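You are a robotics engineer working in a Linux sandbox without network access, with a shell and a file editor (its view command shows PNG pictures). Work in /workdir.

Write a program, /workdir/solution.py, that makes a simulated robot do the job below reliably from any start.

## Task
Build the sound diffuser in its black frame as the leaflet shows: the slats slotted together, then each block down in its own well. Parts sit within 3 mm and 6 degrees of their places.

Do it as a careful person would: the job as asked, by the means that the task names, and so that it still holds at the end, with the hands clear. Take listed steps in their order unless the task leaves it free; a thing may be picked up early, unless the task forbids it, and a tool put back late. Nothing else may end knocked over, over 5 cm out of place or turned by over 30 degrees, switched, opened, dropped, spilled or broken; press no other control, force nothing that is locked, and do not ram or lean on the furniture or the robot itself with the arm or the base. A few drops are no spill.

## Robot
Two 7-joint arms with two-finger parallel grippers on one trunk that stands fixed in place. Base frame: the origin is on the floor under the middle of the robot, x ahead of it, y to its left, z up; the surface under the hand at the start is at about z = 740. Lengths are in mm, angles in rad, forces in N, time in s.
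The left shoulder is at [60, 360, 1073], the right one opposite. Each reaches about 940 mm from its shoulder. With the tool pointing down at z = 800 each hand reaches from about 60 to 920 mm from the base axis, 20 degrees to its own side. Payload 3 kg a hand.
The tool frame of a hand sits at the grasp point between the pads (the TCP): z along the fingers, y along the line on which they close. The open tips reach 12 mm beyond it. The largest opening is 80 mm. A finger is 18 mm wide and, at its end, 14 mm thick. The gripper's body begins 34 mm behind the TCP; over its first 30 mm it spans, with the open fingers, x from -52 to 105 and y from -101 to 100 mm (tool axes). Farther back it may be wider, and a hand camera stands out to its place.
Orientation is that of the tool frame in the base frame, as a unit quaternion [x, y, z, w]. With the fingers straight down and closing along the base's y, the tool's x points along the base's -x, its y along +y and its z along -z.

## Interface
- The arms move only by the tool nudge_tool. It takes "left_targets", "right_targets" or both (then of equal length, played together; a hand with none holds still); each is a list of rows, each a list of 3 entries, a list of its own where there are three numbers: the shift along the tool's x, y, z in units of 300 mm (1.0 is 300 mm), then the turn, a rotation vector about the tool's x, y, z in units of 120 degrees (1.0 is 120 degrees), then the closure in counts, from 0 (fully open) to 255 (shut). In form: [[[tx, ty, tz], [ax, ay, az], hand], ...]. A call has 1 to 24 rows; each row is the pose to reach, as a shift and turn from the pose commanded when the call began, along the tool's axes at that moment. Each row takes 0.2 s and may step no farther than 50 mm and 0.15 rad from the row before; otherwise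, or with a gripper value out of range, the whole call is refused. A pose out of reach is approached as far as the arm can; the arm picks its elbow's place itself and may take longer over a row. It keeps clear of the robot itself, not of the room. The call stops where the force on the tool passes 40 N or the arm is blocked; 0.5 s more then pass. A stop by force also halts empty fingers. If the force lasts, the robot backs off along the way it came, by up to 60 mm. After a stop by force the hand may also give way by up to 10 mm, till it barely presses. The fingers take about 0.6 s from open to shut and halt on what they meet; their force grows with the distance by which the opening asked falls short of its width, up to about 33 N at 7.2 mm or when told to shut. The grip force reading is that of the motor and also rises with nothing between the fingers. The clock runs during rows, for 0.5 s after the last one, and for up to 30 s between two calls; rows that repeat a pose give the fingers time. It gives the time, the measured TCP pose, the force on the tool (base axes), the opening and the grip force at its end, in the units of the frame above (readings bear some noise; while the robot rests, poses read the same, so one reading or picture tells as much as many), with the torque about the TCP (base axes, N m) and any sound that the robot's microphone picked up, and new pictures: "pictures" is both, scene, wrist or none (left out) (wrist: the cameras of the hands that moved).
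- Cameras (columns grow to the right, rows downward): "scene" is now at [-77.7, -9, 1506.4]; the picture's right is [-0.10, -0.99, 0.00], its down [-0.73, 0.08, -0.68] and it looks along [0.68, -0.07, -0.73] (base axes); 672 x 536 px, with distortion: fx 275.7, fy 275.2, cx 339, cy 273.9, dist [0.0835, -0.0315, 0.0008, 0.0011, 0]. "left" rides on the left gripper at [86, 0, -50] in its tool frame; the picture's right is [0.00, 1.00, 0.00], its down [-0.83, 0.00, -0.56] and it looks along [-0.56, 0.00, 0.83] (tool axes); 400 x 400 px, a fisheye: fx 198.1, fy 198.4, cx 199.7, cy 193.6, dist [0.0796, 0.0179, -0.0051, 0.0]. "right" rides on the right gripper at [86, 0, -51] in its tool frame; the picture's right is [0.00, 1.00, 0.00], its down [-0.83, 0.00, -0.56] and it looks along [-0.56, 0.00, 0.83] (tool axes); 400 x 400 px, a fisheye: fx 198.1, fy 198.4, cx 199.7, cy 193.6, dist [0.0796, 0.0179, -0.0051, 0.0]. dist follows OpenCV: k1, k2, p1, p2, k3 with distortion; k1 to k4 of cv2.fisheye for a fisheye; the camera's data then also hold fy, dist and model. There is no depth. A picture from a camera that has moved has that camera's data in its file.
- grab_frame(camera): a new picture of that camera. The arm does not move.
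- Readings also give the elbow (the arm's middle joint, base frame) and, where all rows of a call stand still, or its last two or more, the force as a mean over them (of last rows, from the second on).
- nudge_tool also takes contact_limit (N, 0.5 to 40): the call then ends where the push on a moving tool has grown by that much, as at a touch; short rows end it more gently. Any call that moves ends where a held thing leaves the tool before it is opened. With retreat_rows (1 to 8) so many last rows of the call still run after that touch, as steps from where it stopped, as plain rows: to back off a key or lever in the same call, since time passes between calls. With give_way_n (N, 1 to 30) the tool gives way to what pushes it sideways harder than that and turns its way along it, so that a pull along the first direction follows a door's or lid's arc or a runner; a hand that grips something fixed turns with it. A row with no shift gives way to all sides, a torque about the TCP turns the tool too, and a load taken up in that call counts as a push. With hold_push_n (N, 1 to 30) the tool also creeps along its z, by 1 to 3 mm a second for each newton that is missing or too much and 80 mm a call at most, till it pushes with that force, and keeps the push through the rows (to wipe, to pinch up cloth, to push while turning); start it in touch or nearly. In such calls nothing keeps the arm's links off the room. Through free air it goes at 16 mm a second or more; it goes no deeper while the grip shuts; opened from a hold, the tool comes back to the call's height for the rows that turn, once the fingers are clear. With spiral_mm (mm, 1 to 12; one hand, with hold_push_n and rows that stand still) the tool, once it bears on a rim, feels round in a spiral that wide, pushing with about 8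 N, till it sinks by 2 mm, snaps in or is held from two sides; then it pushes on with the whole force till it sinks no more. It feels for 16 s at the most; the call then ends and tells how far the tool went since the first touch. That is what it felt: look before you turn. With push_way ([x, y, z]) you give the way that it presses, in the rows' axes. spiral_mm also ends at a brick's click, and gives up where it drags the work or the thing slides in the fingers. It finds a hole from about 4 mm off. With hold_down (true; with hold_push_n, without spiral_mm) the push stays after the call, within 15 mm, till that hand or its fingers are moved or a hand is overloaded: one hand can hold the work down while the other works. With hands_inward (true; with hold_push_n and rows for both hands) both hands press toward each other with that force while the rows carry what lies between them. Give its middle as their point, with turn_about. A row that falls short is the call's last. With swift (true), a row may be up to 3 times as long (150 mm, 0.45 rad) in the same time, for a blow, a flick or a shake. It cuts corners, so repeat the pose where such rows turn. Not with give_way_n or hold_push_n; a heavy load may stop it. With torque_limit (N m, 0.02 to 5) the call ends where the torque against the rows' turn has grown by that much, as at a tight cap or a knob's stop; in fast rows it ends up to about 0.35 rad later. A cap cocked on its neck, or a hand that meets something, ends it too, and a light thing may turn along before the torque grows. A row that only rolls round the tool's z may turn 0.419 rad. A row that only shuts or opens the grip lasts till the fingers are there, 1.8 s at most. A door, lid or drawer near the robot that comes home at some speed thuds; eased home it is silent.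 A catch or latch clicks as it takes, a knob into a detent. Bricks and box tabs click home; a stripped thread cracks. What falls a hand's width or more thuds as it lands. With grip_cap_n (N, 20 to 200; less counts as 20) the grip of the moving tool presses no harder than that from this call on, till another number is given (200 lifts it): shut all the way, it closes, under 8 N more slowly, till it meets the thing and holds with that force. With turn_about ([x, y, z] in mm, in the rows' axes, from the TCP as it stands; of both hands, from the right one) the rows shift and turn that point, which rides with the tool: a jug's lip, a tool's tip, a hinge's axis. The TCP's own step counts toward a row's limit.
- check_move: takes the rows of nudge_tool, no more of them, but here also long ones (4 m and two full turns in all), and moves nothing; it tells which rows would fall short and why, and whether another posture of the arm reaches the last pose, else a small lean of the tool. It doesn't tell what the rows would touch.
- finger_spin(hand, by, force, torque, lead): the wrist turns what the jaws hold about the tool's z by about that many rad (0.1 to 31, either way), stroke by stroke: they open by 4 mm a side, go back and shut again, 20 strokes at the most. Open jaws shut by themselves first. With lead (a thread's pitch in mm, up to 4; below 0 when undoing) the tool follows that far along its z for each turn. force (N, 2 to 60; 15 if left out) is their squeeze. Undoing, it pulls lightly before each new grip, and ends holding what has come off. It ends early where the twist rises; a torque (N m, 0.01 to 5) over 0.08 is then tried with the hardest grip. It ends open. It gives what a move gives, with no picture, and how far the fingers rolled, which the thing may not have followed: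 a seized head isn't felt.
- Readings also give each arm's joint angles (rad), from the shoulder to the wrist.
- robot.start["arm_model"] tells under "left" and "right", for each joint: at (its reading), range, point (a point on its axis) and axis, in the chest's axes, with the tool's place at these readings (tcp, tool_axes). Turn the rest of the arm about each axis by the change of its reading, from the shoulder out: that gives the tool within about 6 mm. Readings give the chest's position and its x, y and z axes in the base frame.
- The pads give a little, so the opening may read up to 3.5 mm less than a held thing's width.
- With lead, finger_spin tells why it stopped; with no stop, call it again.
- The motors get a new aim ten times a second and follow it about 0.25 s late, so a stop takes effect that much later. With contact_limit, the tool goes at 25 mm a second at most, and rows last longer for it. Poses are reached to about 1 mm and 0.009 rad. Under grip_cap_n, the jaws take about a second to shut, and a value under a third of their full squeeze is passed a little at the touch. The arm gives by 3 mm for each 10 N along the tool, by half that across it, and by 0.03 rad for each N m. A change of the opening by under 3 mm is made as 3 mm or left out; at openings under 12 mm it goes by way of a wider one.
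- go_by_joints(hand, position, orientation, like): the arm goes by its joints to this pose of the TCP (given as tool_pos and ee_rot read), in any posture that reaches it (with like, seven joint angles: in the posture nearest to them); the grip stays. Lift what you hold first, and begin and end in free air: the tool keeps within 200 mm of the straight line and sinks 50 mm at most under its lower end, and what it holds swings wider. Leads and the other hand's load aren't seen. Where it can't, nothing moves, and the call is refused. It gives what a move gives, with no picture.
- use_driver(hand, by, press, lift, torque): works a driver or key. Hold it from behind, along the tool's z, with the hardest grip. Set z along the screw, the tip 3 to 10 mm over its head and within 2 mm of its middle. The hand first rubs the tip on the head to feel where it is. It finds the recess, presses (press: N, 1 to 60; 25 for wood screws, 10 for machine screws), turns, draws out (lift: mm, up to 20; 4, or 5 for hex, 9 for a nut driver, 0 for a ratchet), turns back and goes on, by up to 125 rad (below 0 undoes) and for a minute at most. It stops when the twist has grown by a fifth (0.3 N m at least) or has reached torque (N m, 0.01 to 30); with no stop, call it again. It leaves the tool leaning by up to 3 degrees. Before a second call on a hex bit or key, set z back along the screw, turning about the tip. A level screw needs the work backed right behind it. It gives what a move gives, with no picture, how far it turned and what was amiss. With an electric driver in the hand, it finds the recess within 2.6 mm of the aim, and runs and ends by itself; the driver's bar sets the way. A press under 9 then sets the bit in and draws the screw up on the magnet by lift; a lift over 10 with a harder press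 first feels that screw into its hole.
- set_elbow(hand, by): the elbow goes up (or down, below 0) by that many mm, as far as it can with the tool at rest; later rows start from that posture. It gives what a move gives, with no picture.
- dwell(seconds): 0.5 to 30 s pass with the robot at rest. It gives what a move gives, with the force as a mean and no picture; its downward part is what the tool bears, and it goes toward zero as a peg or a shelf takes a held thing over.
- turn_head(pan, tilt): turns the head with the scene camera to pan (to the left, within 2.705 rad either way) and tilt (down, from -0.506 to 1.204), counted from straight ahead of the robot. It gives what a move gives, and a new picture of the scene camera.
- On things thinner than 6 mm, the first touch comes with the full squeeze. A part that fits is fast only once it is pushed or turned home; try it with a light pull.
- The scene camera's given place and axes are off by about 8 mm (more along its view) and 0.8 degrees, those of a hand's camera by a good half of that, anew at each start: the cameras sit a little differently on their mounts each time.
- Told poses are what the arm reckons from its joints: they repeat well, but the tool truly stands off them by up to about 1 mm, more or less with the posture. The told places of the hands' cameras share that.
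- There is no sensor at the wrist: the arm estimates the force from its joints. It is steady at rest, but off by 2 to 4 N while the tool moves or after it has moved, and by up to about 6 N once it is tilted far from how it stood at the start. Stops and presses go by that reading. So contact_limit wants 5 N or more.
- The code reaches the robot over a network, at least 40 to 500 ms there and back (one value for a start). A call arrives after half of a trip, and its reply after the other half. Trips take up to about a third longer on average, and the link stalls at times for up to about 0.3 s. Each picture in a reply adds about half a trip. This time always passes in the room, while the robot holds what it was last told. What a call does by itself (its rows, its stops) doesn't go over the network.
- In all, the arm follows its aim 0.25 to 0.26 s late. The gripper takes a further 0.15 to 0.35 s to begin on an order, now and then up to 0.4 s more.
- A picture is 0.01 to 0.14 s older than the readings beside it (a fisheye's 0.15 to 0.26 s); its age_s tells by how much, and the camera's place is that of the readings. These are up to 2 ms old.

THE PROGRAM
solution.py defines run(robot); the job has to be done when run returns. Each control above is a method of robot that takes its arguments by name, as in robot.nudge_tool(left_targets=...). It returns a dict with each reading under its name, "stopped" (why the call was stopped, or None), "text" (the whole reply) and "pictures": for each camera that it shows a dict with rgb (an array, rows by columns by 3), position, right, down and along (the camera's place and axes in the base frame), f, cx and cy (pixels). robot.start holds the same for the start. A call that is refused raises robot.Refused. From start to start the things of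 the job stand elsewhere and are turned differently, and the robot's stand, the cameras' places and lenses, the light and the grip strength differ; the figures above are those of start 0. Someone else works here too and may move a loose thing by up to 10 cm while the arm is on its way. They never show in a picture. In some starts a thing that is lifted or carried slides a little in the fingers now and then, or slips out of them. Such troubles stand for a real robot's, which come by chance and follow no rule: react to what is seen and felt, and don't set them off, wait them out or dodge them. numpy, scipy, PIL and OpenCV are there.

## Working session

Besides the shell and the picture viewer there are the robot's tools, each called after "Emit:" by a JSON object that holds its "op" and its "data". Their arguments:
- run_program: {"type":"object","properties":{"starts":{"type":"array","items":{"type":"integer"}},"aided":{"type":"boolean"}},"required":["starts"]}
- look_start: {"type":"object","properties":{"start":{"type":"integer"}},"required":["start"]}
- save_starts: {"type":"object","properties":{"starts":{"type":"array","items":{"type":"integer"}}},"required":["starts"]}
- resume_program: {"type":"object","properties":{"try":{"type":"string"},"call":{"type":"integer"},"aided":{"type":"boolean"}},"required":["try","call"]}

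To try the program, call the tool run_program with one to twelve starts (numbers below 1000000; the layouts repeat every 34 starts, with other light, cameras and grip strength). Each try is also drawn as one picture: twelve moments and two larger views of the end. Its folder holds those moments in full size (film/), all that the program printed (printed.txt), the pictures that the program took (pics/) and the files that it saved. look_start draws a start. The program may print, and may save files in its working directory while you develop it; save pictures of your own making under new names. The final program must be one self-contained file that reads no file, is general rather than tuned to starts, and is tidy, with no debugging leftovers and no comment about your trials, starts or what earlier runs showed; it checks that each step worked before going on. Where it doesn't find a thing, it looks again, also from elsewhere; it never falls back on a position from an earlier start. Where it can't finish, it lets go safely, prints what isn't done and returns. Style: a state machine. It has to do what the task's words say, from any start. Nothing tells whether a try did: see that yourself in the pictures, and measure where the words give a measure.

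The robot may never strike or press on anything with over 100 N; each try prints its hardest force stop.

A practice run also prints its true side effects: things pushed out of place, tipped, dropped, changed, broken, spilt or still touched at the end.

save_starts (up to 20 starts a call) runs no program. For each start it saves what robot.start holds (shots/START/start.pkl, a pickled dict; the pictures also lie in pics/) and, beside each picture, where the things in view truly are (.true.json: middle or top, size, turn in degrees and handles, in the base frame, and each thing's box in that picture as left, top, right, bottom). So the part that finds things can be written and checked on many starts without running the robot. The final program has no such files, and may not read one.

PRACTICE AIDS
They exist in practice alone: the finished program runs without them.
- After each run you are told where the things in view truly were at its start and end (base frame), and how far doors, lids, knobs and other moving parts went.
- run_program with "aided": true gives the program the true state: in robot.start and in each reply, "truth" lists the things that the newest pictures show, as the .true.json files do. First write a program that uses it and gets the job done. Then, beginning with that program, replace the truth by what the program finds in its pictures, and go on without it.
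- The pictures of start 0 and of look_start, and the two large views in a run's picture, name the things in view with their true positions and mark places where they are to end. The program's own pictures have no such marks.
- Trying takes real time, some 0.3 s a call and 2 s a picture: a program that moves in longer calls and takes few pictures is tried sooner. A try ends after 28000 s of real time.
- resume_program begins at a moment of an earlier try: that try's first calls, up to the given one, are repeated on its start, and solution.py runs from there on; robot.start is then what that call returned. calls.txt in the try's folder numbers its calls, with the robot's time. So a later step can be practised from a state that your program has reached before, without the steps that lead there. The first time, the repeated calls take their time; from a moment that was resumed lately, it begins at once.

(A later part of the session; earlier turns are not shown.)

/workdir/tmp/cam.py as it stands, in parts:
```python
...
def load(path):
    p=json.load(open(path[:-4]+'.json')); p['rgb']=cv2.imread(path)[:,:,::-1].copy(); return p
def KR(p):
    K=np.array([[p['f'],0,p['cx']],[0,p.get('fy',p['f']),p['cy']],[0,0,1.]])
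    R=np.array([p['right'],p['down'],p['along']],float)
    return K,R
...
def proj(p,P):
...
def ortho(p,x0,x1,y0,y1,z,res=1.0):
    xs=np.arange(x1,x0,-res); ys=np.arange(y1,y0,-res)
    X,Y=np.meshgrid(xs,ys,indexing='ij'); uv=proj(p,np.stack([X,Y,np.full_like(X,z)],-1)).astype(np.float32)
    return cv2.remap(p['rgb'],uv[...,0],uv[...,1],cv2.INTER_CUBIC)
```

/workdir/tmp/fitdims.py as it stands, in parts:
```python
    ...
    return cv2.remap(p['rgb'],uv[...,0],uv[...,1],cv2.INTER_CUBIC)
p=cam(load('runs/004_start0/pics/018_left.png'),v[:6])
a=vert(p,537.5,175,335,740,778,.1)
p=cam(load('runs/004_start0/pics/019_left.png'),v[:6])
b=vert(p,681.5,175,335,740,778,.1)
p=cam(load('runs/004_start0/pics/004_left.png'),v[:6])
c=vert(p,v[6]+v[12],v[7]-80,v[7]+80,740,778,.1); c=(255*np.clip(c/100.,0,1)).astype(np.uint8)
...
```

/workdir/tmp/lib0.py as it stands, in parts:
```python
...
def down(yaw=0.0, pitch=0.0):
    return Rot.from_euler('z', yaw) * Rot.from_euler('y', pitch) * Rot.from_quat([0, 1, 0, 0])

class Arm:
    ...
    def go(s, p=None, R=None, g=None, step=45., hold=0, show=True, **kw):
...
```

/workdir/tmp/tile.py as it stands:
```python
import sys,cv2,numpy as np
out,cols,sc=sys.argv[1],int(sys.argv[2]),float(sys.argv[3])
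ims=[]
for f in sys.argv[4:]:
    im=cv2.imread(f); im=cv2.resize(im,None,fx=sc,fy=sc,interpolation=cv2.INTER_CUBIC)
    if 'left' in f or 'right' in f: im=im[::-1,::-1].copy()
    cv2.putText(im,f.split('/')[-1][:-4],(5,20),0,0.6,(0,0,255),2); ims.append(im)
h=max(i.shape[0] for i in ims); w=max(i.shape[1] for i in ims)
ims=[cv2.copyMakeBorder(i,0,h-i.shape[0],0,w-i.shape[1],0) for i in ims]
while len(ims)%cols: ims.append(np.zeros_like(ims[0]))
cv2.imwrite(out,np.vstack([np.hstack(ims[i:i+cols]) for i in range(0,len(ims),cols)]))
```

Emit:
{"op": "run_program", "data": {"starts": [0], "aided": true}}

```text
start 0: the program ran to its end; ended at 40 s after 15 calls; force stops 0; side effects: none; picture: runs/006_start0/film.png
truly, at the start (base frame, mm): long slat middle [684.0, 255.0, 758.0], turned -90.0 degrees; long slat middle [720.0, 255.0, 758.0], turned -90.0 degrees; short slat middle [540.0, 255.0, 758.0], turned -90.0 degrees; short slat middle [576.0, 255.0, 758.0], turned -90.0 degrees; short slat middle [612.0, 255.0, 758.0], turned -90.0 degrees; short slat middle [648.0, 255.0, 758.0], turned -90.0 degrees; white wooden block middle [565.0, -387.0, 766.0], turned -91.0 degrees; white wooden block middle [400.0, -272.0, 762.0], turned -42.0 degrees; white wooden block middle [495.0, -251.0, 762.0], turned 53.0 degrees; white wooden block middle [635.0, -389.0, 766.0], turned -91.0 degrees; orange wooden block middle [636.0, -319.0, 776.0], turned -91.0 degrees; orange wooden block middle [637.0, -249.0, 776.0], turned -91.0 degrees; orange wooden block middle [705.0, -390.0, 776.0], turned -91.0 degrees; orange wooden block middle [706.0, -320.0, 776.0], turned -91.0 degrees; green wooden block middle [707.0, -250.0, 786.0], turned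 -91.0 degrees; green wooden block middle [775.0, -392.0, 786.0], turned -91.0 degrees
truly, at the end (base frame, mm): long slat middle [684.0, 255.0, 758.0], turned -90.0 degrees; long slat middle [720.0, 255.0, 758.0], turned -90.0 degrees; short slat middle [540.0, 255.0, 758.0], turned -90.0 degrees; short slat middle [576.0, 255.0, 758.0], turned -90.0 degrees; short slat middle [612.0, 255.0, 758.0], turned -90.0 degrees; short slat middle [648.0, 255.0, 758.0], turned -90.0 degrees; white wooden block middle [565.0, -387.0, 766.0], turned -91.0 degrees; white wooden block middle [400.0, -272.0, 762.0], turned -42.0 degrees; white wooden block middle [495.0, -251.0, 762.0], turned 53.0 degrees; white wooden block middle [635.0, -389.0, 766.0], turned -91.0 degrees; orange wooden block middle [636.0, -319.0, 776.0], turned -91.0 degrees; orange wooden block middle [637.0, -249.0, 776.0], turned -91.0 degrees; orange wooden block middle [705.0, -390.0, 776.0], turned -91.0 degrees; orange wooden block middle [706.0, -320.0, 776.0], turned -91.0 degrees; green wooden block middle [707.0, -250.0, 786.0], turned -91.0 degrees; green wooden block middle [775.0, -392.0, 786.0], turned -91.0 degrees
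, 'short slat', 'short slat', 'short slat', 'white wooden block', 'white wooden block', 'white wooden block', 'white wooden block', 'orange wooden block', 'orange wooden block', 'orange wooden block', 'orange wooden block', 'green wooden block', 'green wooden block']
left t 27.1 cmd [640.  60. 900.] err [0.  0.1 0.4] rot [ 0.   -0.    0.34] F [0.1, 0.0, 0.9] T [0.08, -0.12, 0.05] w 80.0 0.1 None
truth ['long slat', 'long slat', 'short slat', 'short slat', 'short slat', 'short slat', 'white wooden block', 'white wooden block', 'white wooden block', 'white wooden block', 'orange wooden block', 'orange wooden block', 'orange wooden block', 'orange wooden block', 'green wooden block', 'green wooden block']
left t 29.6 cmd [560. 255. 830.] err [-0.6  0.3  0.1] rot [0.   0.   0.34] F [0.9, 0.5, 1.1] T [0.06, -0.02, 0.08] w 80.0 0.1 None
truth ['long slat', 'long slat', 'short slat', 'short slat', 'short slat', 'short slat', 'white wooden block', 'white wooden block', 'white wooden block', 'white wooden block', 'orange wooden block', 'orange wooden block', 'orange wooden block', 'orange wooden block', 'green wooden block', 'green wooden block']
left t 31.7 cmd [660. 255. 830.] err [-0.8  0.  -0.5] rot [0.   0.   0.23] F [-0.2, 0.4, -0.9] T [-0.02, 0.05, -0.01] w 80.0 0.1 None
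truth ['long slat', 'long slat', 'short slat', 'short slat', 'short slat', 'short slat', 'white wooden block', 'white wooden block', 'white wooden block', 'white wooden block', 'orange wooden block', 'orange wooden block', 'orange wooden block', 'orange wooden block', 'green wooden block', 'green wooden block']
left t 35.6 cmd [620. 255. 900.] err [-0.6  0.2 -0.3] rot [-0.   -0.16 -0.08] F [0.1, 1.1, 0.2] T [-0.05, -0.02, -0.03] w 80.0 0.2 None
truth ['long slat', 'long slat', 'short slat', 'short slat', 'short slat', 'short slat', 'white wooden block', 'white wooden block', 'white wooden block', 'white wooden block', 'orange wooden block', 'orange wooden block', 'orange wooden block', 'orange wooden block', 'green wooden block', 'green wooden block']
left t 39.5 cmd [720. 255. 920.] err [-0.5  0.1 -0.7] rot [ 0.    0.   -0.11] F [0.1, 0.5, 1.0] T [-0.02, -0.01, 0.05] w 80.0 0.1 None
truth ['long slat', 'long slat', 'short slat', 'short slat', 'short slat', 'short slat', 'white wooden block', 'white wooden block', 'white wooden block', 'white wooden block', 'orange wooden block', 'orange wooden block', 'orange wooden block', 'orange wooden block', 'green wooden block', 'green wooden block']
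```

```bash
cd /workdir; ls runs/006_start0/pics/*left.png | xargs -n1 basename | tr '\n' ' '; python3 - <<'E'
import re,glob
fs=sorted(glob.glob('runs/006_start0/pics/*left.png'))
s=open('tmp/fitdims.py').read()
s=re.sub(r"pics=\[load.*", f"pics=[load(f) for f in {fs[1:10]}]", s)
s=s.replace('runs/004_start0/pics/018_left.png',fs[10]).replace('runs/004_start0/pics/019_left.png',fs[11]).replace('runs/004_start0/pics/004_left.png',fs[4])
s=s.replace("740,778,.1","740,782,.1")
open('tmp/fitdims.py','w').write(s)
E
python3 tmp/fitdims.py
```

```text
000_left.png 002_left.png 003_left.png 004_left.png 006_left.png 007_left.png 008_left.png 012_left.png 013_left.png 015_left.png 016_left.png 017_left.png 019_left.png 020_left.png [  1.78  -1.     4.73   5.59   2.78   3.73 611.76 -40.52  -1.12 772.32  78.6  123.4   66.   113.    46.     8.    72.   119.    -0.02]
[  1.11  -0.32   5.31   7.25   6.78   3.87 611.65 -39.36   0.71 774.31  77.46 122.59  66.   113.    46.     8.    72.   119.    -0.  ]
[  1.04  -0.3    5.26   7.17   6.89   4.17 611.67 -39.41   0.3  774.29  77.49 122.62  66.   113.    46.     8.    72.   119.    -0.  ]
[  1.12  -0.08   4.65   7.37   6.51   4.02 611.56 -39.43   1.04 774.82  77.68 122.68  66.   113.    46.     8.    72.   119.     0.  ]
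[  1.22  -0.14   4.77   7.52   6.15   3.94 611.55 -39.43   0.93 774.59  77.65 122.64  64.85 109.96  45.06   7.33  71.11 116.03   0.07]
[  1.22  -0.15   4.77   7.58   6.03   3.9  611.55 -39.46   0.93 774.53  77.7  122.68  64.86 109.96  44.51   5.75  71.05 115.92   0.05]
[  1.22  -0.14   4.8    7.66   6.05   3.89 611.56 -39.46   0.94 774.51  77.7  122.68  64.86 109.95  44.5    5.74  71.05 115.92   0.05]
[  1.22  -0.14   4.8    7.65   6.05   3.87 611.56 -39.46   0.95 774.5   77.7  122.68  64.87 109.95  44.51   5.75  71.05 115.92   0.06]
[(188, np.float64(0.29)), (188, np.float64(0.16)), (170, np.float64(0.15)), (145, np.float64(0.3)), (128, np.float64(0.17)), (127, np.float64(0.19)), (142, np.float64(0.14)), (146, np.float64(0.16)), (154, np.float64(0.17))]
[0.07 0.09 0.1  0.34 0.36 0.36 0.02 0.03 0.44 0.1  0.09 0.11 0.04 0.06 0.04 0.07 0.06 0.1  0.08]
```

View /workdir/tmp/t.png

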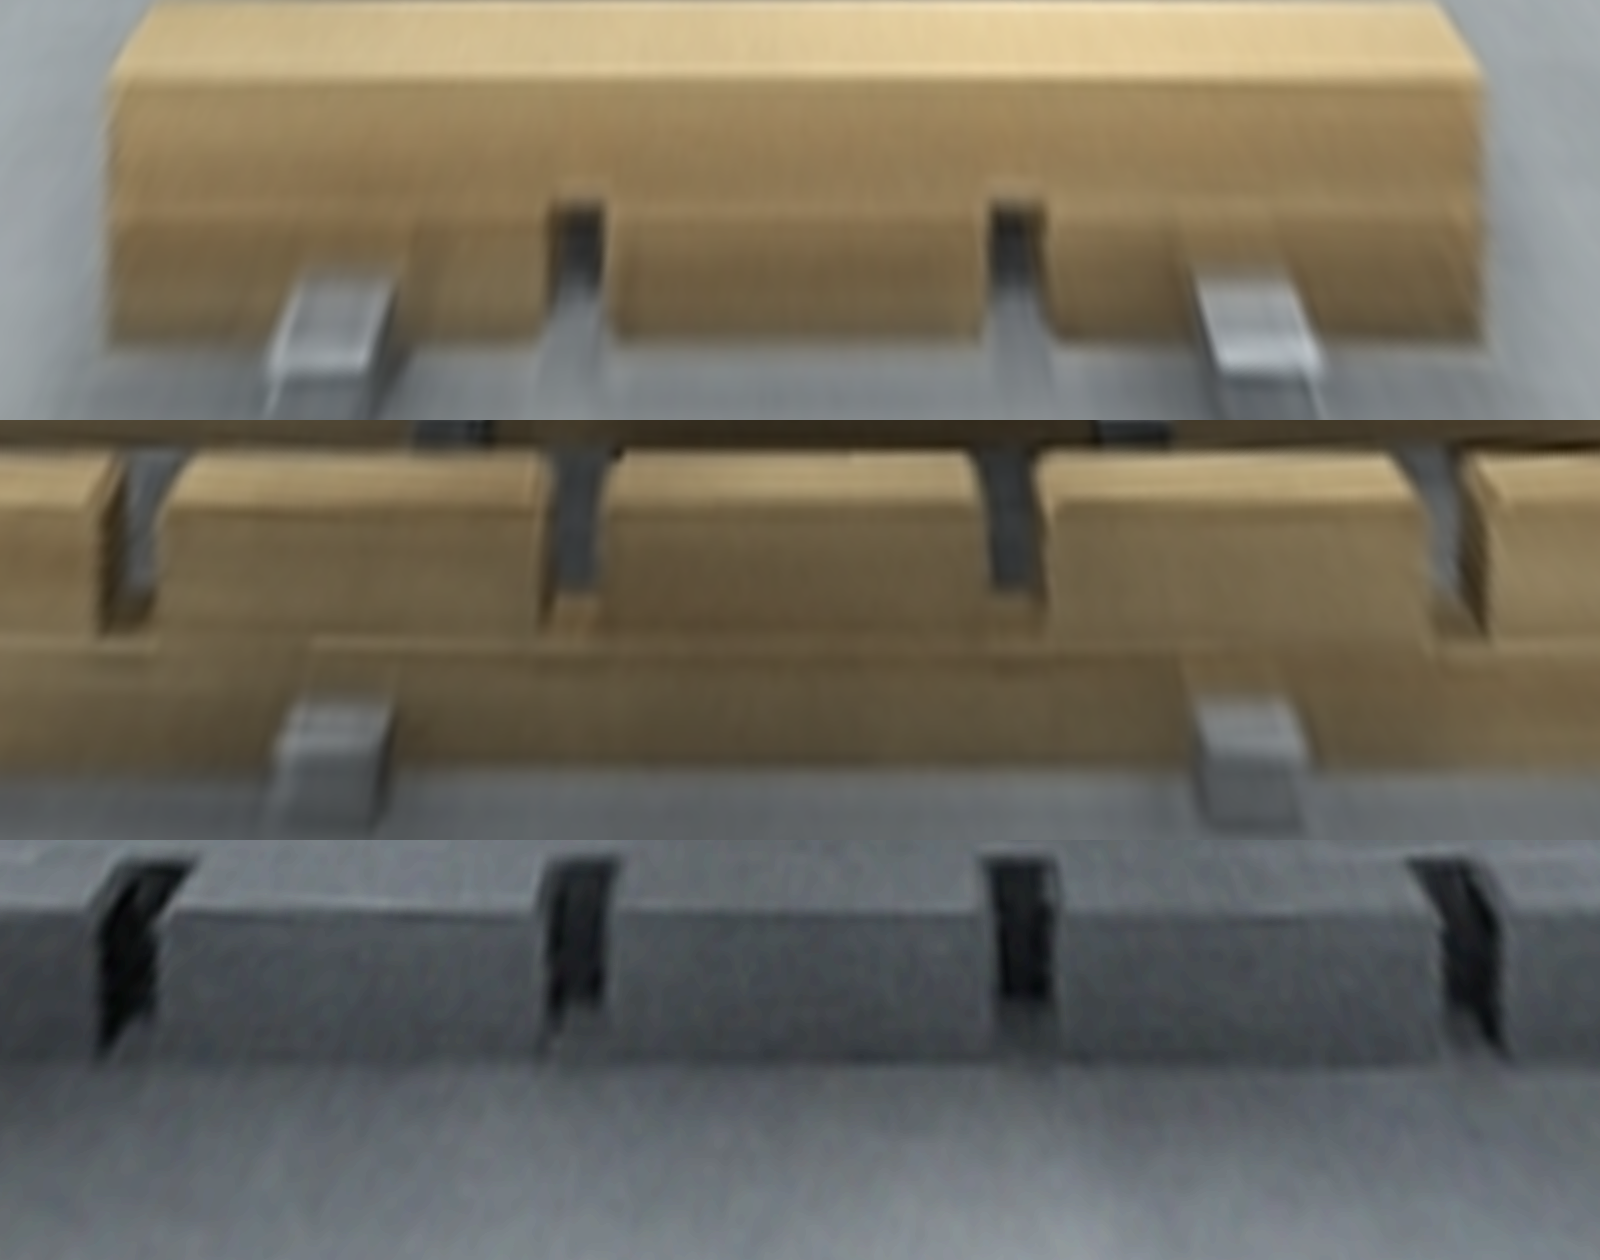

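```bash
cd /workdir; python3 - <<'E'
import sys; sys.path.insert(0,'tmp')
from cam import *
from scipy.spatial.transform import Rotation as Rot
def cam(p,m):
    K,R=KR(p); R2=Rot.from_rotvec(m[3:6]/1000).as_matrix().T@R
    q=dict(p); q['position']=np.array(p['position'])+R.T@m[:3]; q['right'],q['down'],q['along']=R2; return q
v=np.load('tmp/v.npy'); p=cam(load('runs/006_start0/pics/020_left.png'),v[:6]); p['position']=p['position']-[1.5,0,2.3]
o=ortho(p,740,840,140,370,849,.25); o=(255*np.clip(o/130.,0,1)).astype(np.uint8)
cv2.imwrite('tmp/t.png',o[:,:,::-1])
E
```

```text
(no output)
```

View /workdir/tmp/t.png

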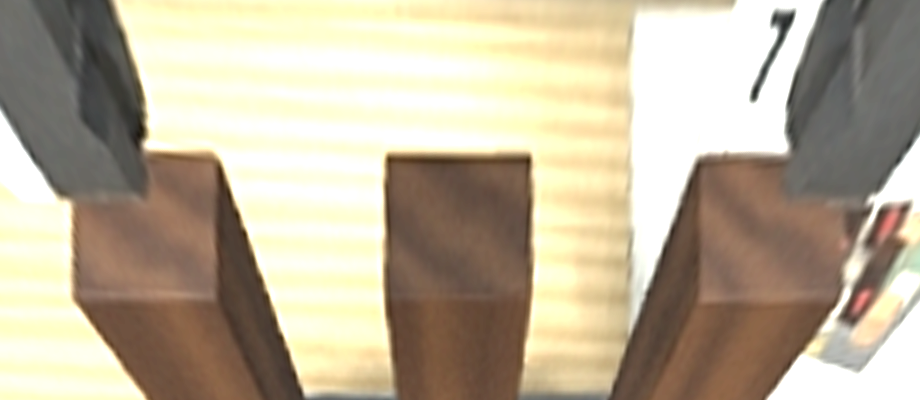

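```bash
cd /workdir; cat > tmp/e4.py <<'E'
def cnt(w): return int(round(255 * (1 - w / 80.)))
def fine(A, p, R=None, tol=0.35):
    p = np.array(p, float)
    for k in range(4):
        e = p - np.array(A.last[A.n + '_tool_pos'])
        if np.linalg.norm(e[:2]) < tol: break
        A.go(A.p + [e[0], e[1], 0], show=False)
    print('   fine', k, (np.array(A.last[A.n + '_tool_pos']) - p).round(1))
def job(A, name, src, yaw0, top, dst, yaw1, h, w, pitch=0., safe=900):
    print('==', name, src, dst)
    g0 = cnt(w + 14)
    A.go([A.p[0], A.p[1], max(safe, A.p[2])], show=False)
    A.go([src[0], src[1], safe], down(yaw0, pitch), g=g0, show=False)
    A.go([src[0], src[1], top + 45], hold=2, pictures='wrist', show=False)
    A.go([src[0], src[1], top - 2], contact_limit=8, show=False)
    A.go(g=255, hold=2)
    A.go([src[0], src[1], safe], hold=2, pictures='wrist', show=False)
    A.go([dst[0], dst[1], safe], down(yaw1, pitch), show=False)
    z = 756 + h - 2
    A.go([dst[0], dst[1], z + 36], hold=2, show=False)
    fine(A, [dst[0], dst[1], z + 36])
    A.r.grab_frame(camera=A.n)
    o = A.go([A.p[0], A.p[1], z - 4], contact_limit=8)
    print('   depth', round(o[A.n + '_tool_pos'][2] - z, 1))
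    A.go(g=cnt(w + 8), hold=2, show=False)
    A.go([A.p[0], A.p[1], safe], hold=2, pictures='wrist', show=False)
def run(robot):
    L, Rr = Arm(robot, 'left'), Arm(robot, 'right')
    Rr.go([500, -450, 1000])
    cx, cy = 610, -40
    Q = np.pi / 2
    for sx, dx in ((720, 22.5), (684, -22.5)):
        job(L, 'long', (sx, 255), -Q, 772, (cx + dx, cy), -Q, 28, 5, safe=850)
    for sx, dy in ((648, -67.5), (612, -22.5), (576, 22.5), (540, 67.5)):
        job(L, 'short', (sx, 255), -Q, 772, (cx, cy + dy), 0, 28, 5, safe=850)
    L.go([500, 400, 1000], down())
    d = np.radians
    W = lambda i, j: (cx + 45 * (1 - i), cy + 45 * (2 - j))
    for s, y, top, t in (((400, -272), d(-42), 785, W(0, 1)), ((495, -251), d(-37), 785, W(1, 4)), ((565, -387), d(-1), 789, W(2, 0)), ((635, -389), d(-1), 789, W(2, 2))):
        job(Rr, 'white', s, y, top, t, 0, 45, 38, safe=890)
    for s, t in (((636, -319), W(0, 3)), ((637, -249), W(1, 0)), ((705, -390), W(2, 1)), ((706, -320), W(2, 4))):
        job(Rr, 'orange', s, d(-1), 809, t, 0, 65, 38, safe=910)
    for s, t in (((707, -250), W(0, 0)), ((775, -392), W(0, 4)), ((776, -322), W(1, 3))):
        job(Rr, 'green', s, d(-1), 829, t, 0, 85, 38, safe=940)
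    Rr.go([500, -450, 1000], down())
    for s, t in (((790, 335), W(0, 2)), ((790, 255), W(1, 1)), ((790, 175), W(2, 3))):
        job(L, 'brown', s, 0, 849, t, 0, 105, 38, safe=980)
    L.go([650, -40, 980], hold=2, pictures='both')
E
cat tmp/lib0.py tmp/e4.py > solution.py
```

```text
(no output)
```

Emit:
{"op": "run_program", "data": {"starts": [0], "aided": true}}

```text
start 0: the program ran to its end; ended at 488 s after 293 calls; force stops 0; side effects: none; picture: runs/007_start0/film.png
truly, at the start (base frame, mm): long slat middle [684.0, 255.0, 758.0], turned -90.0 degrees; long slat middle [720.0, 255.0, 758.0], turned -90.0 degrees; short slat middle [540.0, 255.0, 758.0], turned -90.0 degrees; short slat middle [576.0, 255.0, 758.0], turned -90.0 degrees; short slat middle [612.0, 255.0, 758.0], turned -90.0 degrees; short slat middle [648.0, 255.0, 758.0], turned -90.0 degrees; white wooden block middle [565.0, -387.0, 766.0], turned -91.0 degrees; white wooden block middle [400.0, -272.0, 762.0], turned -42.0 degrees; white wooden block middle [495.0, -251.0, 762.0], turned 53.0 degrees; white wooden block middle [635.0, -389.0, 766.0], turned -91.0 degrees; orange wooden block middle [636.0, -319.0, 776.0], turned -91.0 degrees; orange wooden block middle [637.0, -249.0, 776.0], turned -91.0 degrees; orange wooden block middle [705.0, -390.0, 776.0], turned -91.0 degrees; orange wooden block middle [706.0, -320.0, 776.0], turned -91.0 degrees; green wooden block middle [707.0, -250.0, 786.0], turned -91.0 degrees; green wooden block middle [775.0, -392.0, 786.0], turned -91.0 degrees
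truly, at the end (base frame, mm): long slat middle [684.0, 255.0, 758.0], turned -90.0 degrees; long slat middle [720.0, 255.0, 758.0], turned -90.0 degrees; short slat middle [610.0, 28.0, 772.0], turned 0.0 degrees; short slat middle [607.0, -17.0, 780.0], turned 0.0 degrees; short slat middle [610.0, -62.0, 780.0], turned 0.0 degrees; short slat middle [610.0, -107.0, 780.0], turned 0.0 degrees; white wooden block middle [564.0, 50.0, 780.0], turned -90.0 degrees; white wooden block middle [655.0, 6.0, 780.0], turned 0.0 degrees; white wooden block middle [611.0, -130.0, 780.0], turned 90.0 degrees; white wooden block middle [566.0, -39.0, 780.0], turned -90.0 degrees; orange wooden block middle [637.0, -318.0, 776.0], turned -91.0 degrees; orange wooden block middle [610.0, 51.0, 790.0], turned -90.0 degrees; orange wooden block middle [564.0, 6.0, 790.0], turned -90.0 degrees; orange wooden block middle [565.0, -129.0, 790.0], turned -90.0 degrees; green wooden block middle [655.0, 51.0, 800.0], turned -90.0 degrees; green wooden block middle [654.0, -129.0, 800.0], turned -90.0 degrees
out the tool's z of: [3.665, -2.269]"]
left t 421.9 cmd [790. 335. 847.] err [-0.1 -0.7  0.8] rot [0.   0.11 0.11] F [-0.6, 0.0, 1.1] T [0.12, -0.06, 0.07] w 38.0 32.3 None
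   fine 0 [-0.1  0.   0.7]
left t 430.8 cmd [655. -40. 855.] err [ 0.4 -0.1 11.7] rot [0.   0.   0.11] F [0.9, 1.2, 1.5] T [-0.04, -0.08, -0.14] w 37.8 33.1 stopped in row 1 (left hand): the force on the tool changed by as much as was asked; the commanded pose now lies on the row's line, as far along as the tool got
  TEXT ["left joints allow a turn about the tool's z of: [4.712, -1.745]", "stopped in row 1 (left hand): the force on the tool changed by as much as was asked; the commanded pose now lies on the row's line, as far along as the tool got"]
   depth 7.7
== brown (790, 255) (610, 5)
left t 443.9 cmd [790. 255. 847.] err [ 0.1 -0.7  0.3] rot [0.   0.   0.11] F [-1.3, 2.1, 0.5] T [-0.2, -0.15, 0.08] w 38.0 33.0 None
   fine 3 [-0.1  0.5  0.2]
left t 456.5 cmd [610.7   5.7 855. ] err [-0.4 -0.8  6.4] rot [ 0.11 -0.23 -0.34] F [-0.6, 1.2, 1.0] T [-0.01, 0.0, 0.02] w 38.0 32.6 stopped in row 1 (left hand): the force on the tool changed by as much as was asked; the commanded pose now lies on the row's line, as far along as the tool got
  TEXT ["left joints allow a turn about the tool's z of: [4.712, -1.92]", "stopped in row 1 (left hand): the force on the tool changed by as much as was asked; the commanded pose now lies on the row's line, as far along as the tool got"]
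   depth 2.4
== brown (790, 175) (565, -85)
  TEXT ["left joints allow a turn about the tool's z of: [4.189, -1.92]"]
left t 469.1 cmd [790. 175. 847.] err [ 0.5 -1.2  0.6] rot [0.   0.   0.11] F [0.4, 1.5, 0.5] T [-0.19, -0.08, -0.03] w 38.0 32.9 None
  TEXT ["left joints allow a turn about the tool's z of: [4.887, -1.745]"]
   fine 3 [ 0.  -0.5  1.1]
left t 482.5 cmd [565.2 -85.3 855. ] err [ 0.2  0.  22.6] rot [0. 0. 0.] F [-1.2, 0.6, 1.1] T [0.14, -0.17, -0.04] w 38.0 33.5 stopped in row 1 (left hand): the force on the tool changed by as much as was asked; the commanded pose now lies on the row's line, as far along as the tool got
  TEXT ["left joints allow a turn about the tool's z of: [4.887, -1.745]", "stopped in row 1 (left hand): the force on the tool changed by as much as was asked; the commanded pose now lies on the row's line, as far along as the tool got"]
   depth 18.6
left t 488.0 cmd [650. -40. 980.] err [-1.3  0.5  0.4] rot [-0.11 -0.    0.46] F [-1.0, 0.1, -0.3] T [0.13, -0.15, -0.05] w 46.0 0.0 None
```

```bash
cd /workdir; grep -v 'TEXT \["[a-z]* joints allow[^"]*"\]$' runs/007_start0/printed.txt | grep -v 'TEXT.*as much as was asked' | sed 's/stopped in row.*as much as was asked.*/TOUCH/; s/ T \[[^]]*\]//; s/cmd //' | cut -c1-190 | head -42;  grep depth runs/007_start0/printed.txt | tr '\n' ' '; ls runs/007_start0/pics/*.png | wc -l; python3 tmp/tile.py tmp/t.png 4 1 $(ls runs/007_start0/pics/*left.png | sed -n '2,5p;10,13p;22,25p')
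```

```text
right t 1.7 [ 500. -450. 1000.] err [-0.3 -0.1  0. ] rot [ 0.23 -0.12  0.  ] F [-0.7, 0.7, -0.3] w 80.0 0.0 None
== long (720, 255) (632.5, -40)
left t 10.4 [720.1 254.8 814.3] err [-0.1  0.   0.3] rot [-0.08  0.24 -0.  ] F [0.5, 0.7, 1.1] w 0.0 25.9 None
   fine 3 [ 0.1  0.4 -0.6]
left t 22.1 [633.4 -40.5 778. ] err [-0.9  0.1 -0.7] rot [-0.    0.16 -0.08] F [0.5, 0.5, 1.4] w 0.0 25.8 None
   depth -4.7
== long (684, 255) (587.5, -40)
left t 33.1 [684.5 254.6 813.9] err [-0.8  0.5  0.2] rot [0.08 0.24 0.  ] F [-0.4, 0.0, 3.8] w 0.0 25.7 None
   fine 2 [-0.2 -0.1  0.1]
left t 42.8 [587.7 -40.6 778. ] err [-1.9  0.8 -0.5] rot [ 0.24  0.73 -0.  ] F [0.6, 1.5, 1.3] w 0.0 25.9 None
   depth -4.5
== short (648, 255) (610, -107.5)
left t 55.3 [648. 255. 770.] err [-0.9  0.5  0.4] rot [ 0.16  0.49 -0.  ] F [3.2, 1.0, 1.4] w 4.5 33.1 None
   fine 3 [-0.3 -0.6 -0.9]
left t 67.8 [ 610.6 -108.6  778. ] err [-0.5  0.4 21.3] rot [0.   0.8  0.23] F [0.2, 0.9, 0.2] w 4.5 33.1 TOUCH
   depth 17.3
== short (612, 255) (610, -62.5)
left t 81.5 [612. 255. 770.] err [0.9 0.3 0.6] rot [ 0.08 -0.24 -0.16] F [-0.4, 0.5, -1.2] w 4.2 33.1 None
   fine 3 [-0.1 -0.5  0.3]
left t 93.9 [609.9 -62.6 778. ] err [ 0.3  0.2 21.7] rot [ 0.23  0.   -0.11] F [0.1, 1.5, 1.3] w 4.2 32.5 TOUCH
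   depth 17.7
== short (576, 255) (610, -17.5)
left t 107.2 [576. 255. 770.] err [ 0.  -0.3  0. ] rot [-0.    0.16 -0.08] F [0.4, 1.3, -0.1] w 4.5 32.6 None
   fine 3 [-0.4 -0.2  0.1]
left t 119.7 [610.4 -17.6 778. ] err [-0.6 -0.2 21.4] rot [0. 0. 0.] F [-0.6, 1.5, 1.3] w 4.5 33.2 TOUCH
   depth 17.4
== short (540, 255) (610, 27.5)
left t 133.2 [540. 255. 770.] err [ 0.6  0.3 -0.6] rot [-0.08 -0.24  0.16] F [-0.5, 1.6, 1.3] w 4.5 32.9 None
   fine 3 [ 0.   0.3 -0.5]
left t 145.6 [609.5  27.3 778. ] err [ 1.2  0.1 20.7] rot [ 0.23 -0.11 -0.34] F [0.2, 1.0, -0.3] w 4.5 33.1 TOUCH
   depth 16.7
left t 152.4 [ 500.  400. 1000.] err [-1.6 -0.  -1.8] rot [-0.    0.11  0.11] F [-0.9, -0.1, 0.0] w 12.5 0.1 None
== white (400, -272) (655, 5)
right t 161.4 [ 400. -272.  783.] err [-0.4  0.3  0.1] rot [0.3  0.13 0.16] F [-1.1, 1.6, 0.9] w 37.8 33.4 None
   fine 0 [-0.1  0.1  0.9]
right t 172.0 [655.   5. 795.] err [0.  0.2 6.1] rot [ 0.11  0.11 -0.11] F [-0.4, 1.2, 1.6] w 37.8 33.2 TOUCH
   depth 2.1
== white (495, -251) (610, -130)
right t 185.2 [ 495. -251.  783.] err [ 0.  -0.4 -0.3] rot [-0.07 -0.22  0.17] F [-0.1, 1.3, 1.5] w 37.8 32.1 None
   fine 3 [ 0.7 -0.6 -0.6]
right t 197.0 [ 610.7 -130.4  795. ] err [-0.1 -0.3 11.7] rot [-0.23 -0.11  0.  ] F [-2.4, 1.5, 0.2] w 37.8 33.2 TOUCH
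   depth 7.7
   depth -4.7    depth -4.5    depth 17.3    depth 17.7    depth 17.4    depth 16.7    depth 2.1    depth 7.7    depth 1.3    depth 12.9    depth -4.3    depth 2.1    depth 0.5    depth 2.6    depth 1.7    depth 3.0    depth 1.6    depth 7.7    depth 2.4    depth 18.6 85
```

View /workdir/tmp/t.png

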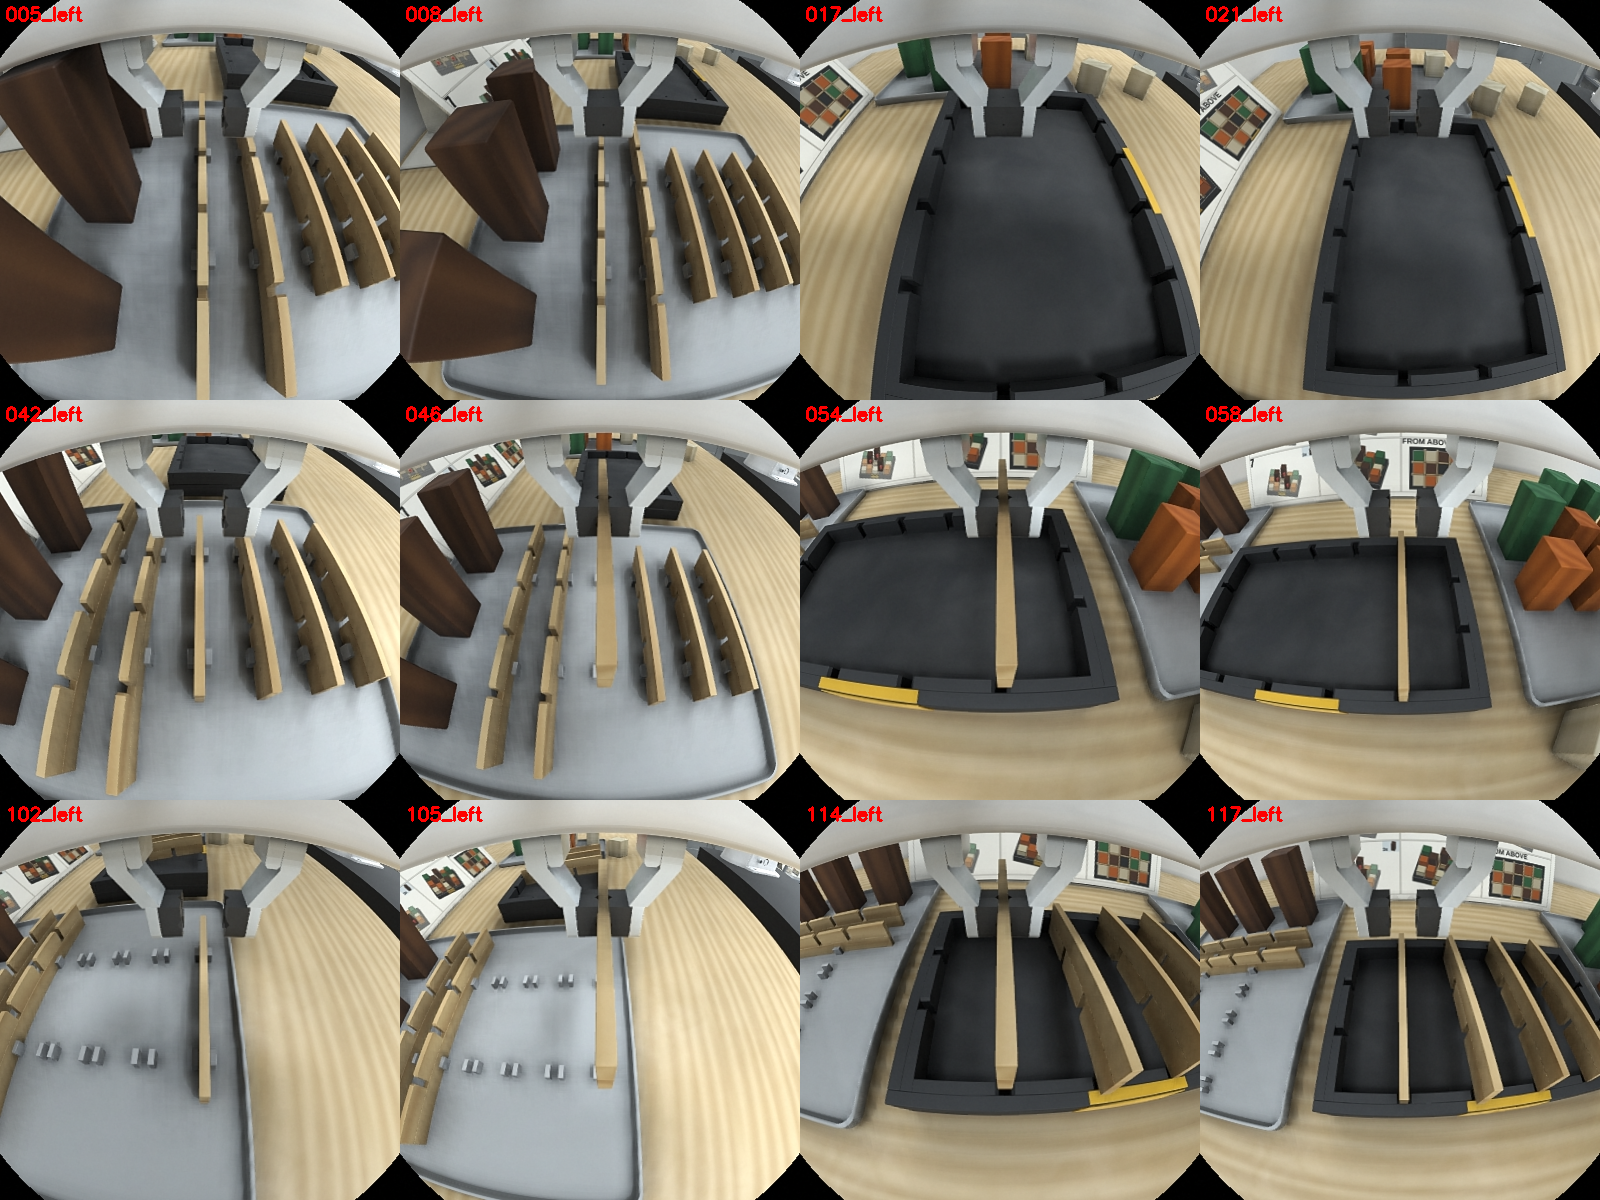

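```bash
cd /workdir; grep -A9 '== orange (636' runs/007_start0/printed.txt | cut -c1-260; python3 tmp/tile.py tmp/t.png 4 1 $(ls runs/007_start0/pics/*right.png | sed -n '2,5p;18,20p;24p;32p;36p') $(ls runs/007_start0/pics/*left.png | sed -n '26,28p;32p;36p;38p')
```

```text
== orange (636, -319) (655, -85)
right t 254.7 cmd [ 636. -319.  807.] err [-1.  -0.8 -1. ] rot [ 0.23 -0.   -0.03] F [-0.5, 0.3, 0.5] T [0.2, -0.05, 0.03] w 37.8 32.7 None
  TEXT ["right joints allow a turn about the tool's z of: [2.094, -4.363]", 'stopped in row 4 (right hand): the held thing left the tool; the commanded pose is now the measured one']
   fine 0 [ 0.  -0.3 -0.2]
right t 262.5 cmd [655. -85. 815.] err [-0.1 -0.2 -0.3] rot [ 0.   -0.   -0.11] F [-1.3, 0.4, -0.1] T [0.27, -0.01, -0.01] w 0.0 25.5 None
   depth -4.3
== orange (637, -249) (610, 50)
right t 275.1 cmd [ 637. -249.  807.] err [-0.1  0.   0.1] rot [-0.   -0.11  0.2 ] F [-0.7, 0.8, 0.2] T [0.0, -0.03, 0.07] w 37.8 32.5 None
   fine 3 [-0.7  0.2 -0.6]
right t 287.4 cmd [610.2  50.2 815. ] err [-0.7 -0.2  6.1] rot [-0.23  0.    0.  ] F [-0.7, 1.0, -1.5] T [0.01, -0.01, 0.16] w 37.5 32.6 stopped in row 1 (right hand): the force on the tool changed by as much as was asked; the commanded pose now lies on the ro
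```

View /workdir/tmp/t.png

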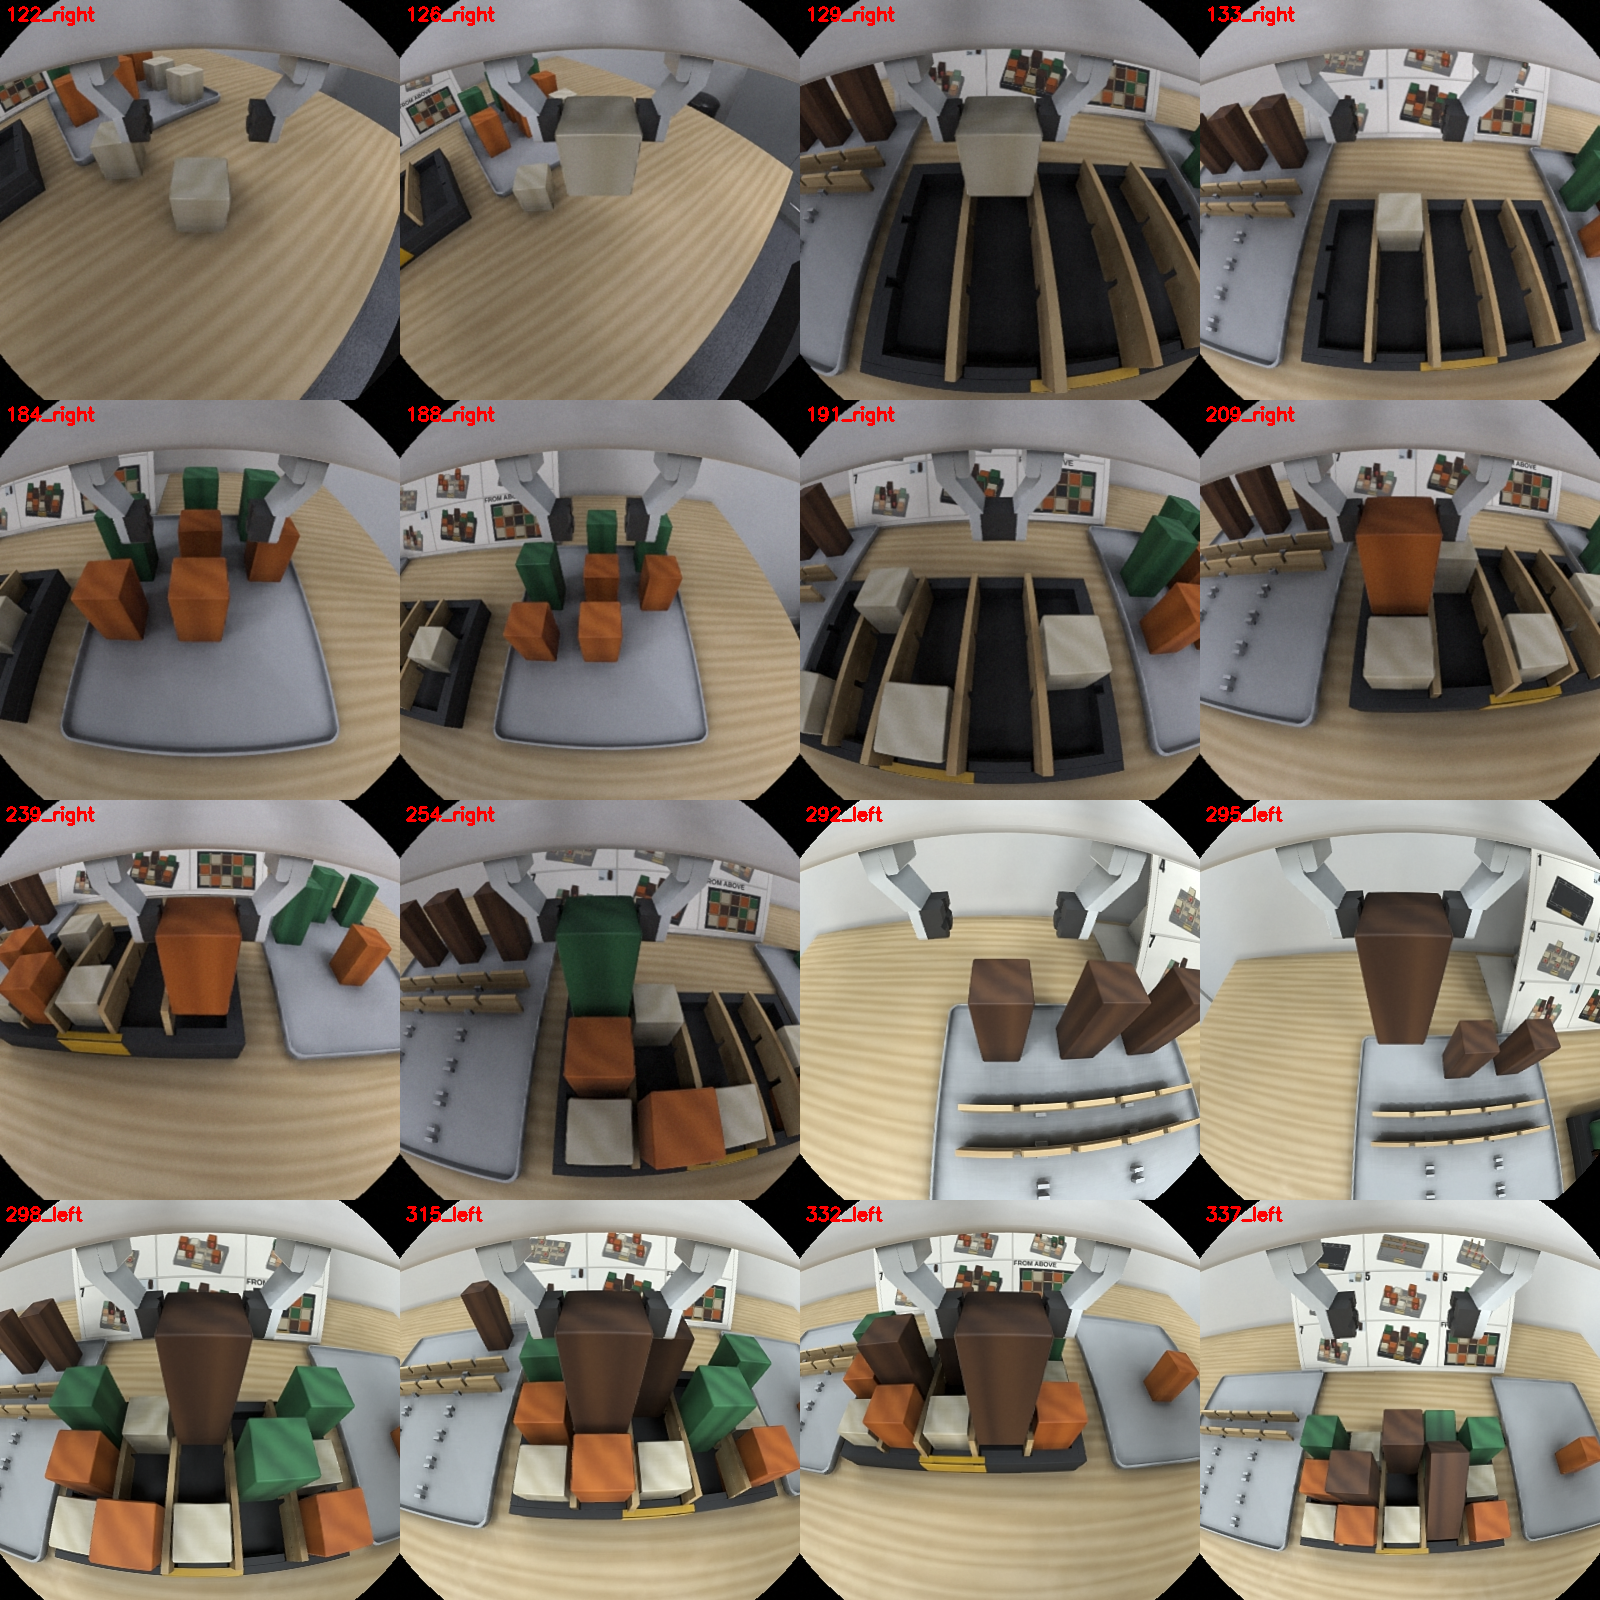

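```bash
cd /workdir; cat > tmp/colstat.py <<'E'
import sys,pickle,json; sys.path.insert(0,'tmp')
from cam import *
import collections
np.set_printoptions(suppress=True,precision=2,linewidth=200)
def feat(rgb):
    g=np.log(cv2.GaussianBlur(rgb.astype(np.float32),(0,0),0.8)+10)
    return np.dstack([g[...,0]-g[...,1],g[...,2]-g[...,1],g.mean(2)])
def table(f):
    x=f[::3,::3].reshape(-1,3); x=x[x[:,2]>4.2]; m=np.array([.15,-.3])
    for bw in (.15,.1,.07,.05,.05):
        w=np.exp(-.5*(((x[:,:2]-m)/[bw*.6,bw])**2).sum(1)); m=w@x[:,:2]/w.sum()
    return np.r_[m,w@x[:,2]/w.sum()]
D=collections.defaultdict(list); T=[]
for s in range(34):
    st=pickle.load(open(f'shots/{s}/start.pkl','rb')); th=json.load(open(f'shots/{s}/pics/000_scene.true.json'))['things']
    sx,sy=th[0]['centre'][:2]; cx,cy=sx-74,sy-295
    for h in ('left','right'):
        p=st['pictures'][h]; f=feat(p['rgb']); t=table(f); T.append(t)
        pts=[(q['name'].split()[0]+'_top',q['centre'][:2]+[q['foot_top_z'][1]]) for q in th if 'block' in q['name']]
        pts+=[(q['name'].split()[0]+'_side',[q['centre'][0]-19,q['centre'][1],q['foot_top_z'][1]-20]) for q in th if 'block' in q['name'] and abs(q['yaw']+90)<6 and q['centre'][0]-p['position'][0]>130]
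        pts+=[('brown_top',[sx+106,sy+d,849]) for d in (-80,0,80)]+[('brown_side',[sx+87,sy+d,810]) for d in (-80,0,80)]
        pts+=[('frame',[cx+a,cy+b,758]) for a in (0,30) for b in (-60,0,60)]+[('tray',[sx-100,sy+b,744]) for b in (-110,110)]+[('table',[cx-150,cy+b,740]) for b in (0,100,200)]+[('table_far',[cx+170,cy,740])]+[('tab',[cx-78,cy,762])]
        for n,P in pts:
            u,v=proj(p,np.array(P,float))
            if 30<u<370 and 30<v<240: D[n].append(f[int(round(v)),int(round(u))]-t)
T=np.array(T); print('table',np.percentile(T,[0,10,50,90,100],axis=0).T)
for n,v in sorted(D.items()): print(n.ljust(12),len(v),*np.percentile(v,[5,25,50,75,95],axis=0).T)
E
python3 tmp/colstat.py
```

```text
table [[ 0.05  0.08  0.13  0.17  0.22]
 [-0.33 -0.29 -0.25 -0.21 -0.19]
 [ 4.77  4.91  5.03  5.15  5.21]]
brown_side   50 [0.17 0.18 0.19 0.19 0.2 ] [-0.05 -0.03 -0.02 -0.01  0.01] [-1.1  -1.05 -1.   -0.94 -0.88]
brown_top    28 [0.12 0.14 0.14 0.15 0.16] [0.01 0.04 0.05 0.07 0.08] [-0.85 -0.83 -0.79 -0.76 -0.71]
frame        370 [-0.14 -0.13 -0.13 -0.12 -0.11] [0.24 0.25 0.26 0.27 0.28] [-1.14 -1.   -0.91 -0.83 -0.75]
green_side   39 [-0.58 -0.56 -0.55 -0.53 -0.49] [-0.12 -0.1  -0.09 -0.08 -0.05] [-1.37 -1.23 -1.18 -1.11 -0.98]
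green_top    31 [-0.59 -0.57 -0.56 -0.54 -0.53] [-0.1  -0.08 -0.07 -0.06 -0.05] [-0.9  -0.84 -0.73 -0.67 -0.57]
orange_side  112 [0.41 0.43 0.44 0.46 0.47] [-0.45 -0.42 -0.39 -0.36 -0.32] [-1.11 -1.   -0.84 -0.74 -0.63]
orange_top   99 [0.4  0.43 0.44 0.44 0.46] [-0.45 -0.42 -0.38 -0.36 -0.32] [-0.67 -0.6  -0.54 -0.47 -0.37]
tab          61 [0.03 0.08 0.12 0.14 0.16] [-1.01 -0.85 -0.71 -0.53 -0.14] [-0.71 -0.57 -0.45 -0.28 -0.08]
table        122 [-0.01 -0.01  0.    0.01  0.02] [-0.04 -0.02 -0.    0.01  0.03] [-0.15 -0.03  0.04  0.09  0.15]
table_far    43 [-0.    0.    0.01  0.01  0.01] [-0.05 -0.03 -0.02 -0.02 -0.01] [-0.14 -0.08 -0.03 -0.    0.03]
tray         81 [-0.13 -0.13 -0.13 -0.13 -0.12] [0.24 0.24 0.25 0.25 0.26] [0.   0.08 0.13 0.17 0.22]
white_side   46 [-0.08 -0.07 -0.07 -0.06 -0.06] [0.08 0.08 0.09 0.1  0.11] [-0.41 -0.33 -0.26 -0.05  0.01]
white_top    120 [-0.09 -0.08 -0.08 -0.07 -0.07] [0.09 0.1  0.11 0.13 0.13] [-0.02  0.11  0.18  0.24  0.3 ]
```

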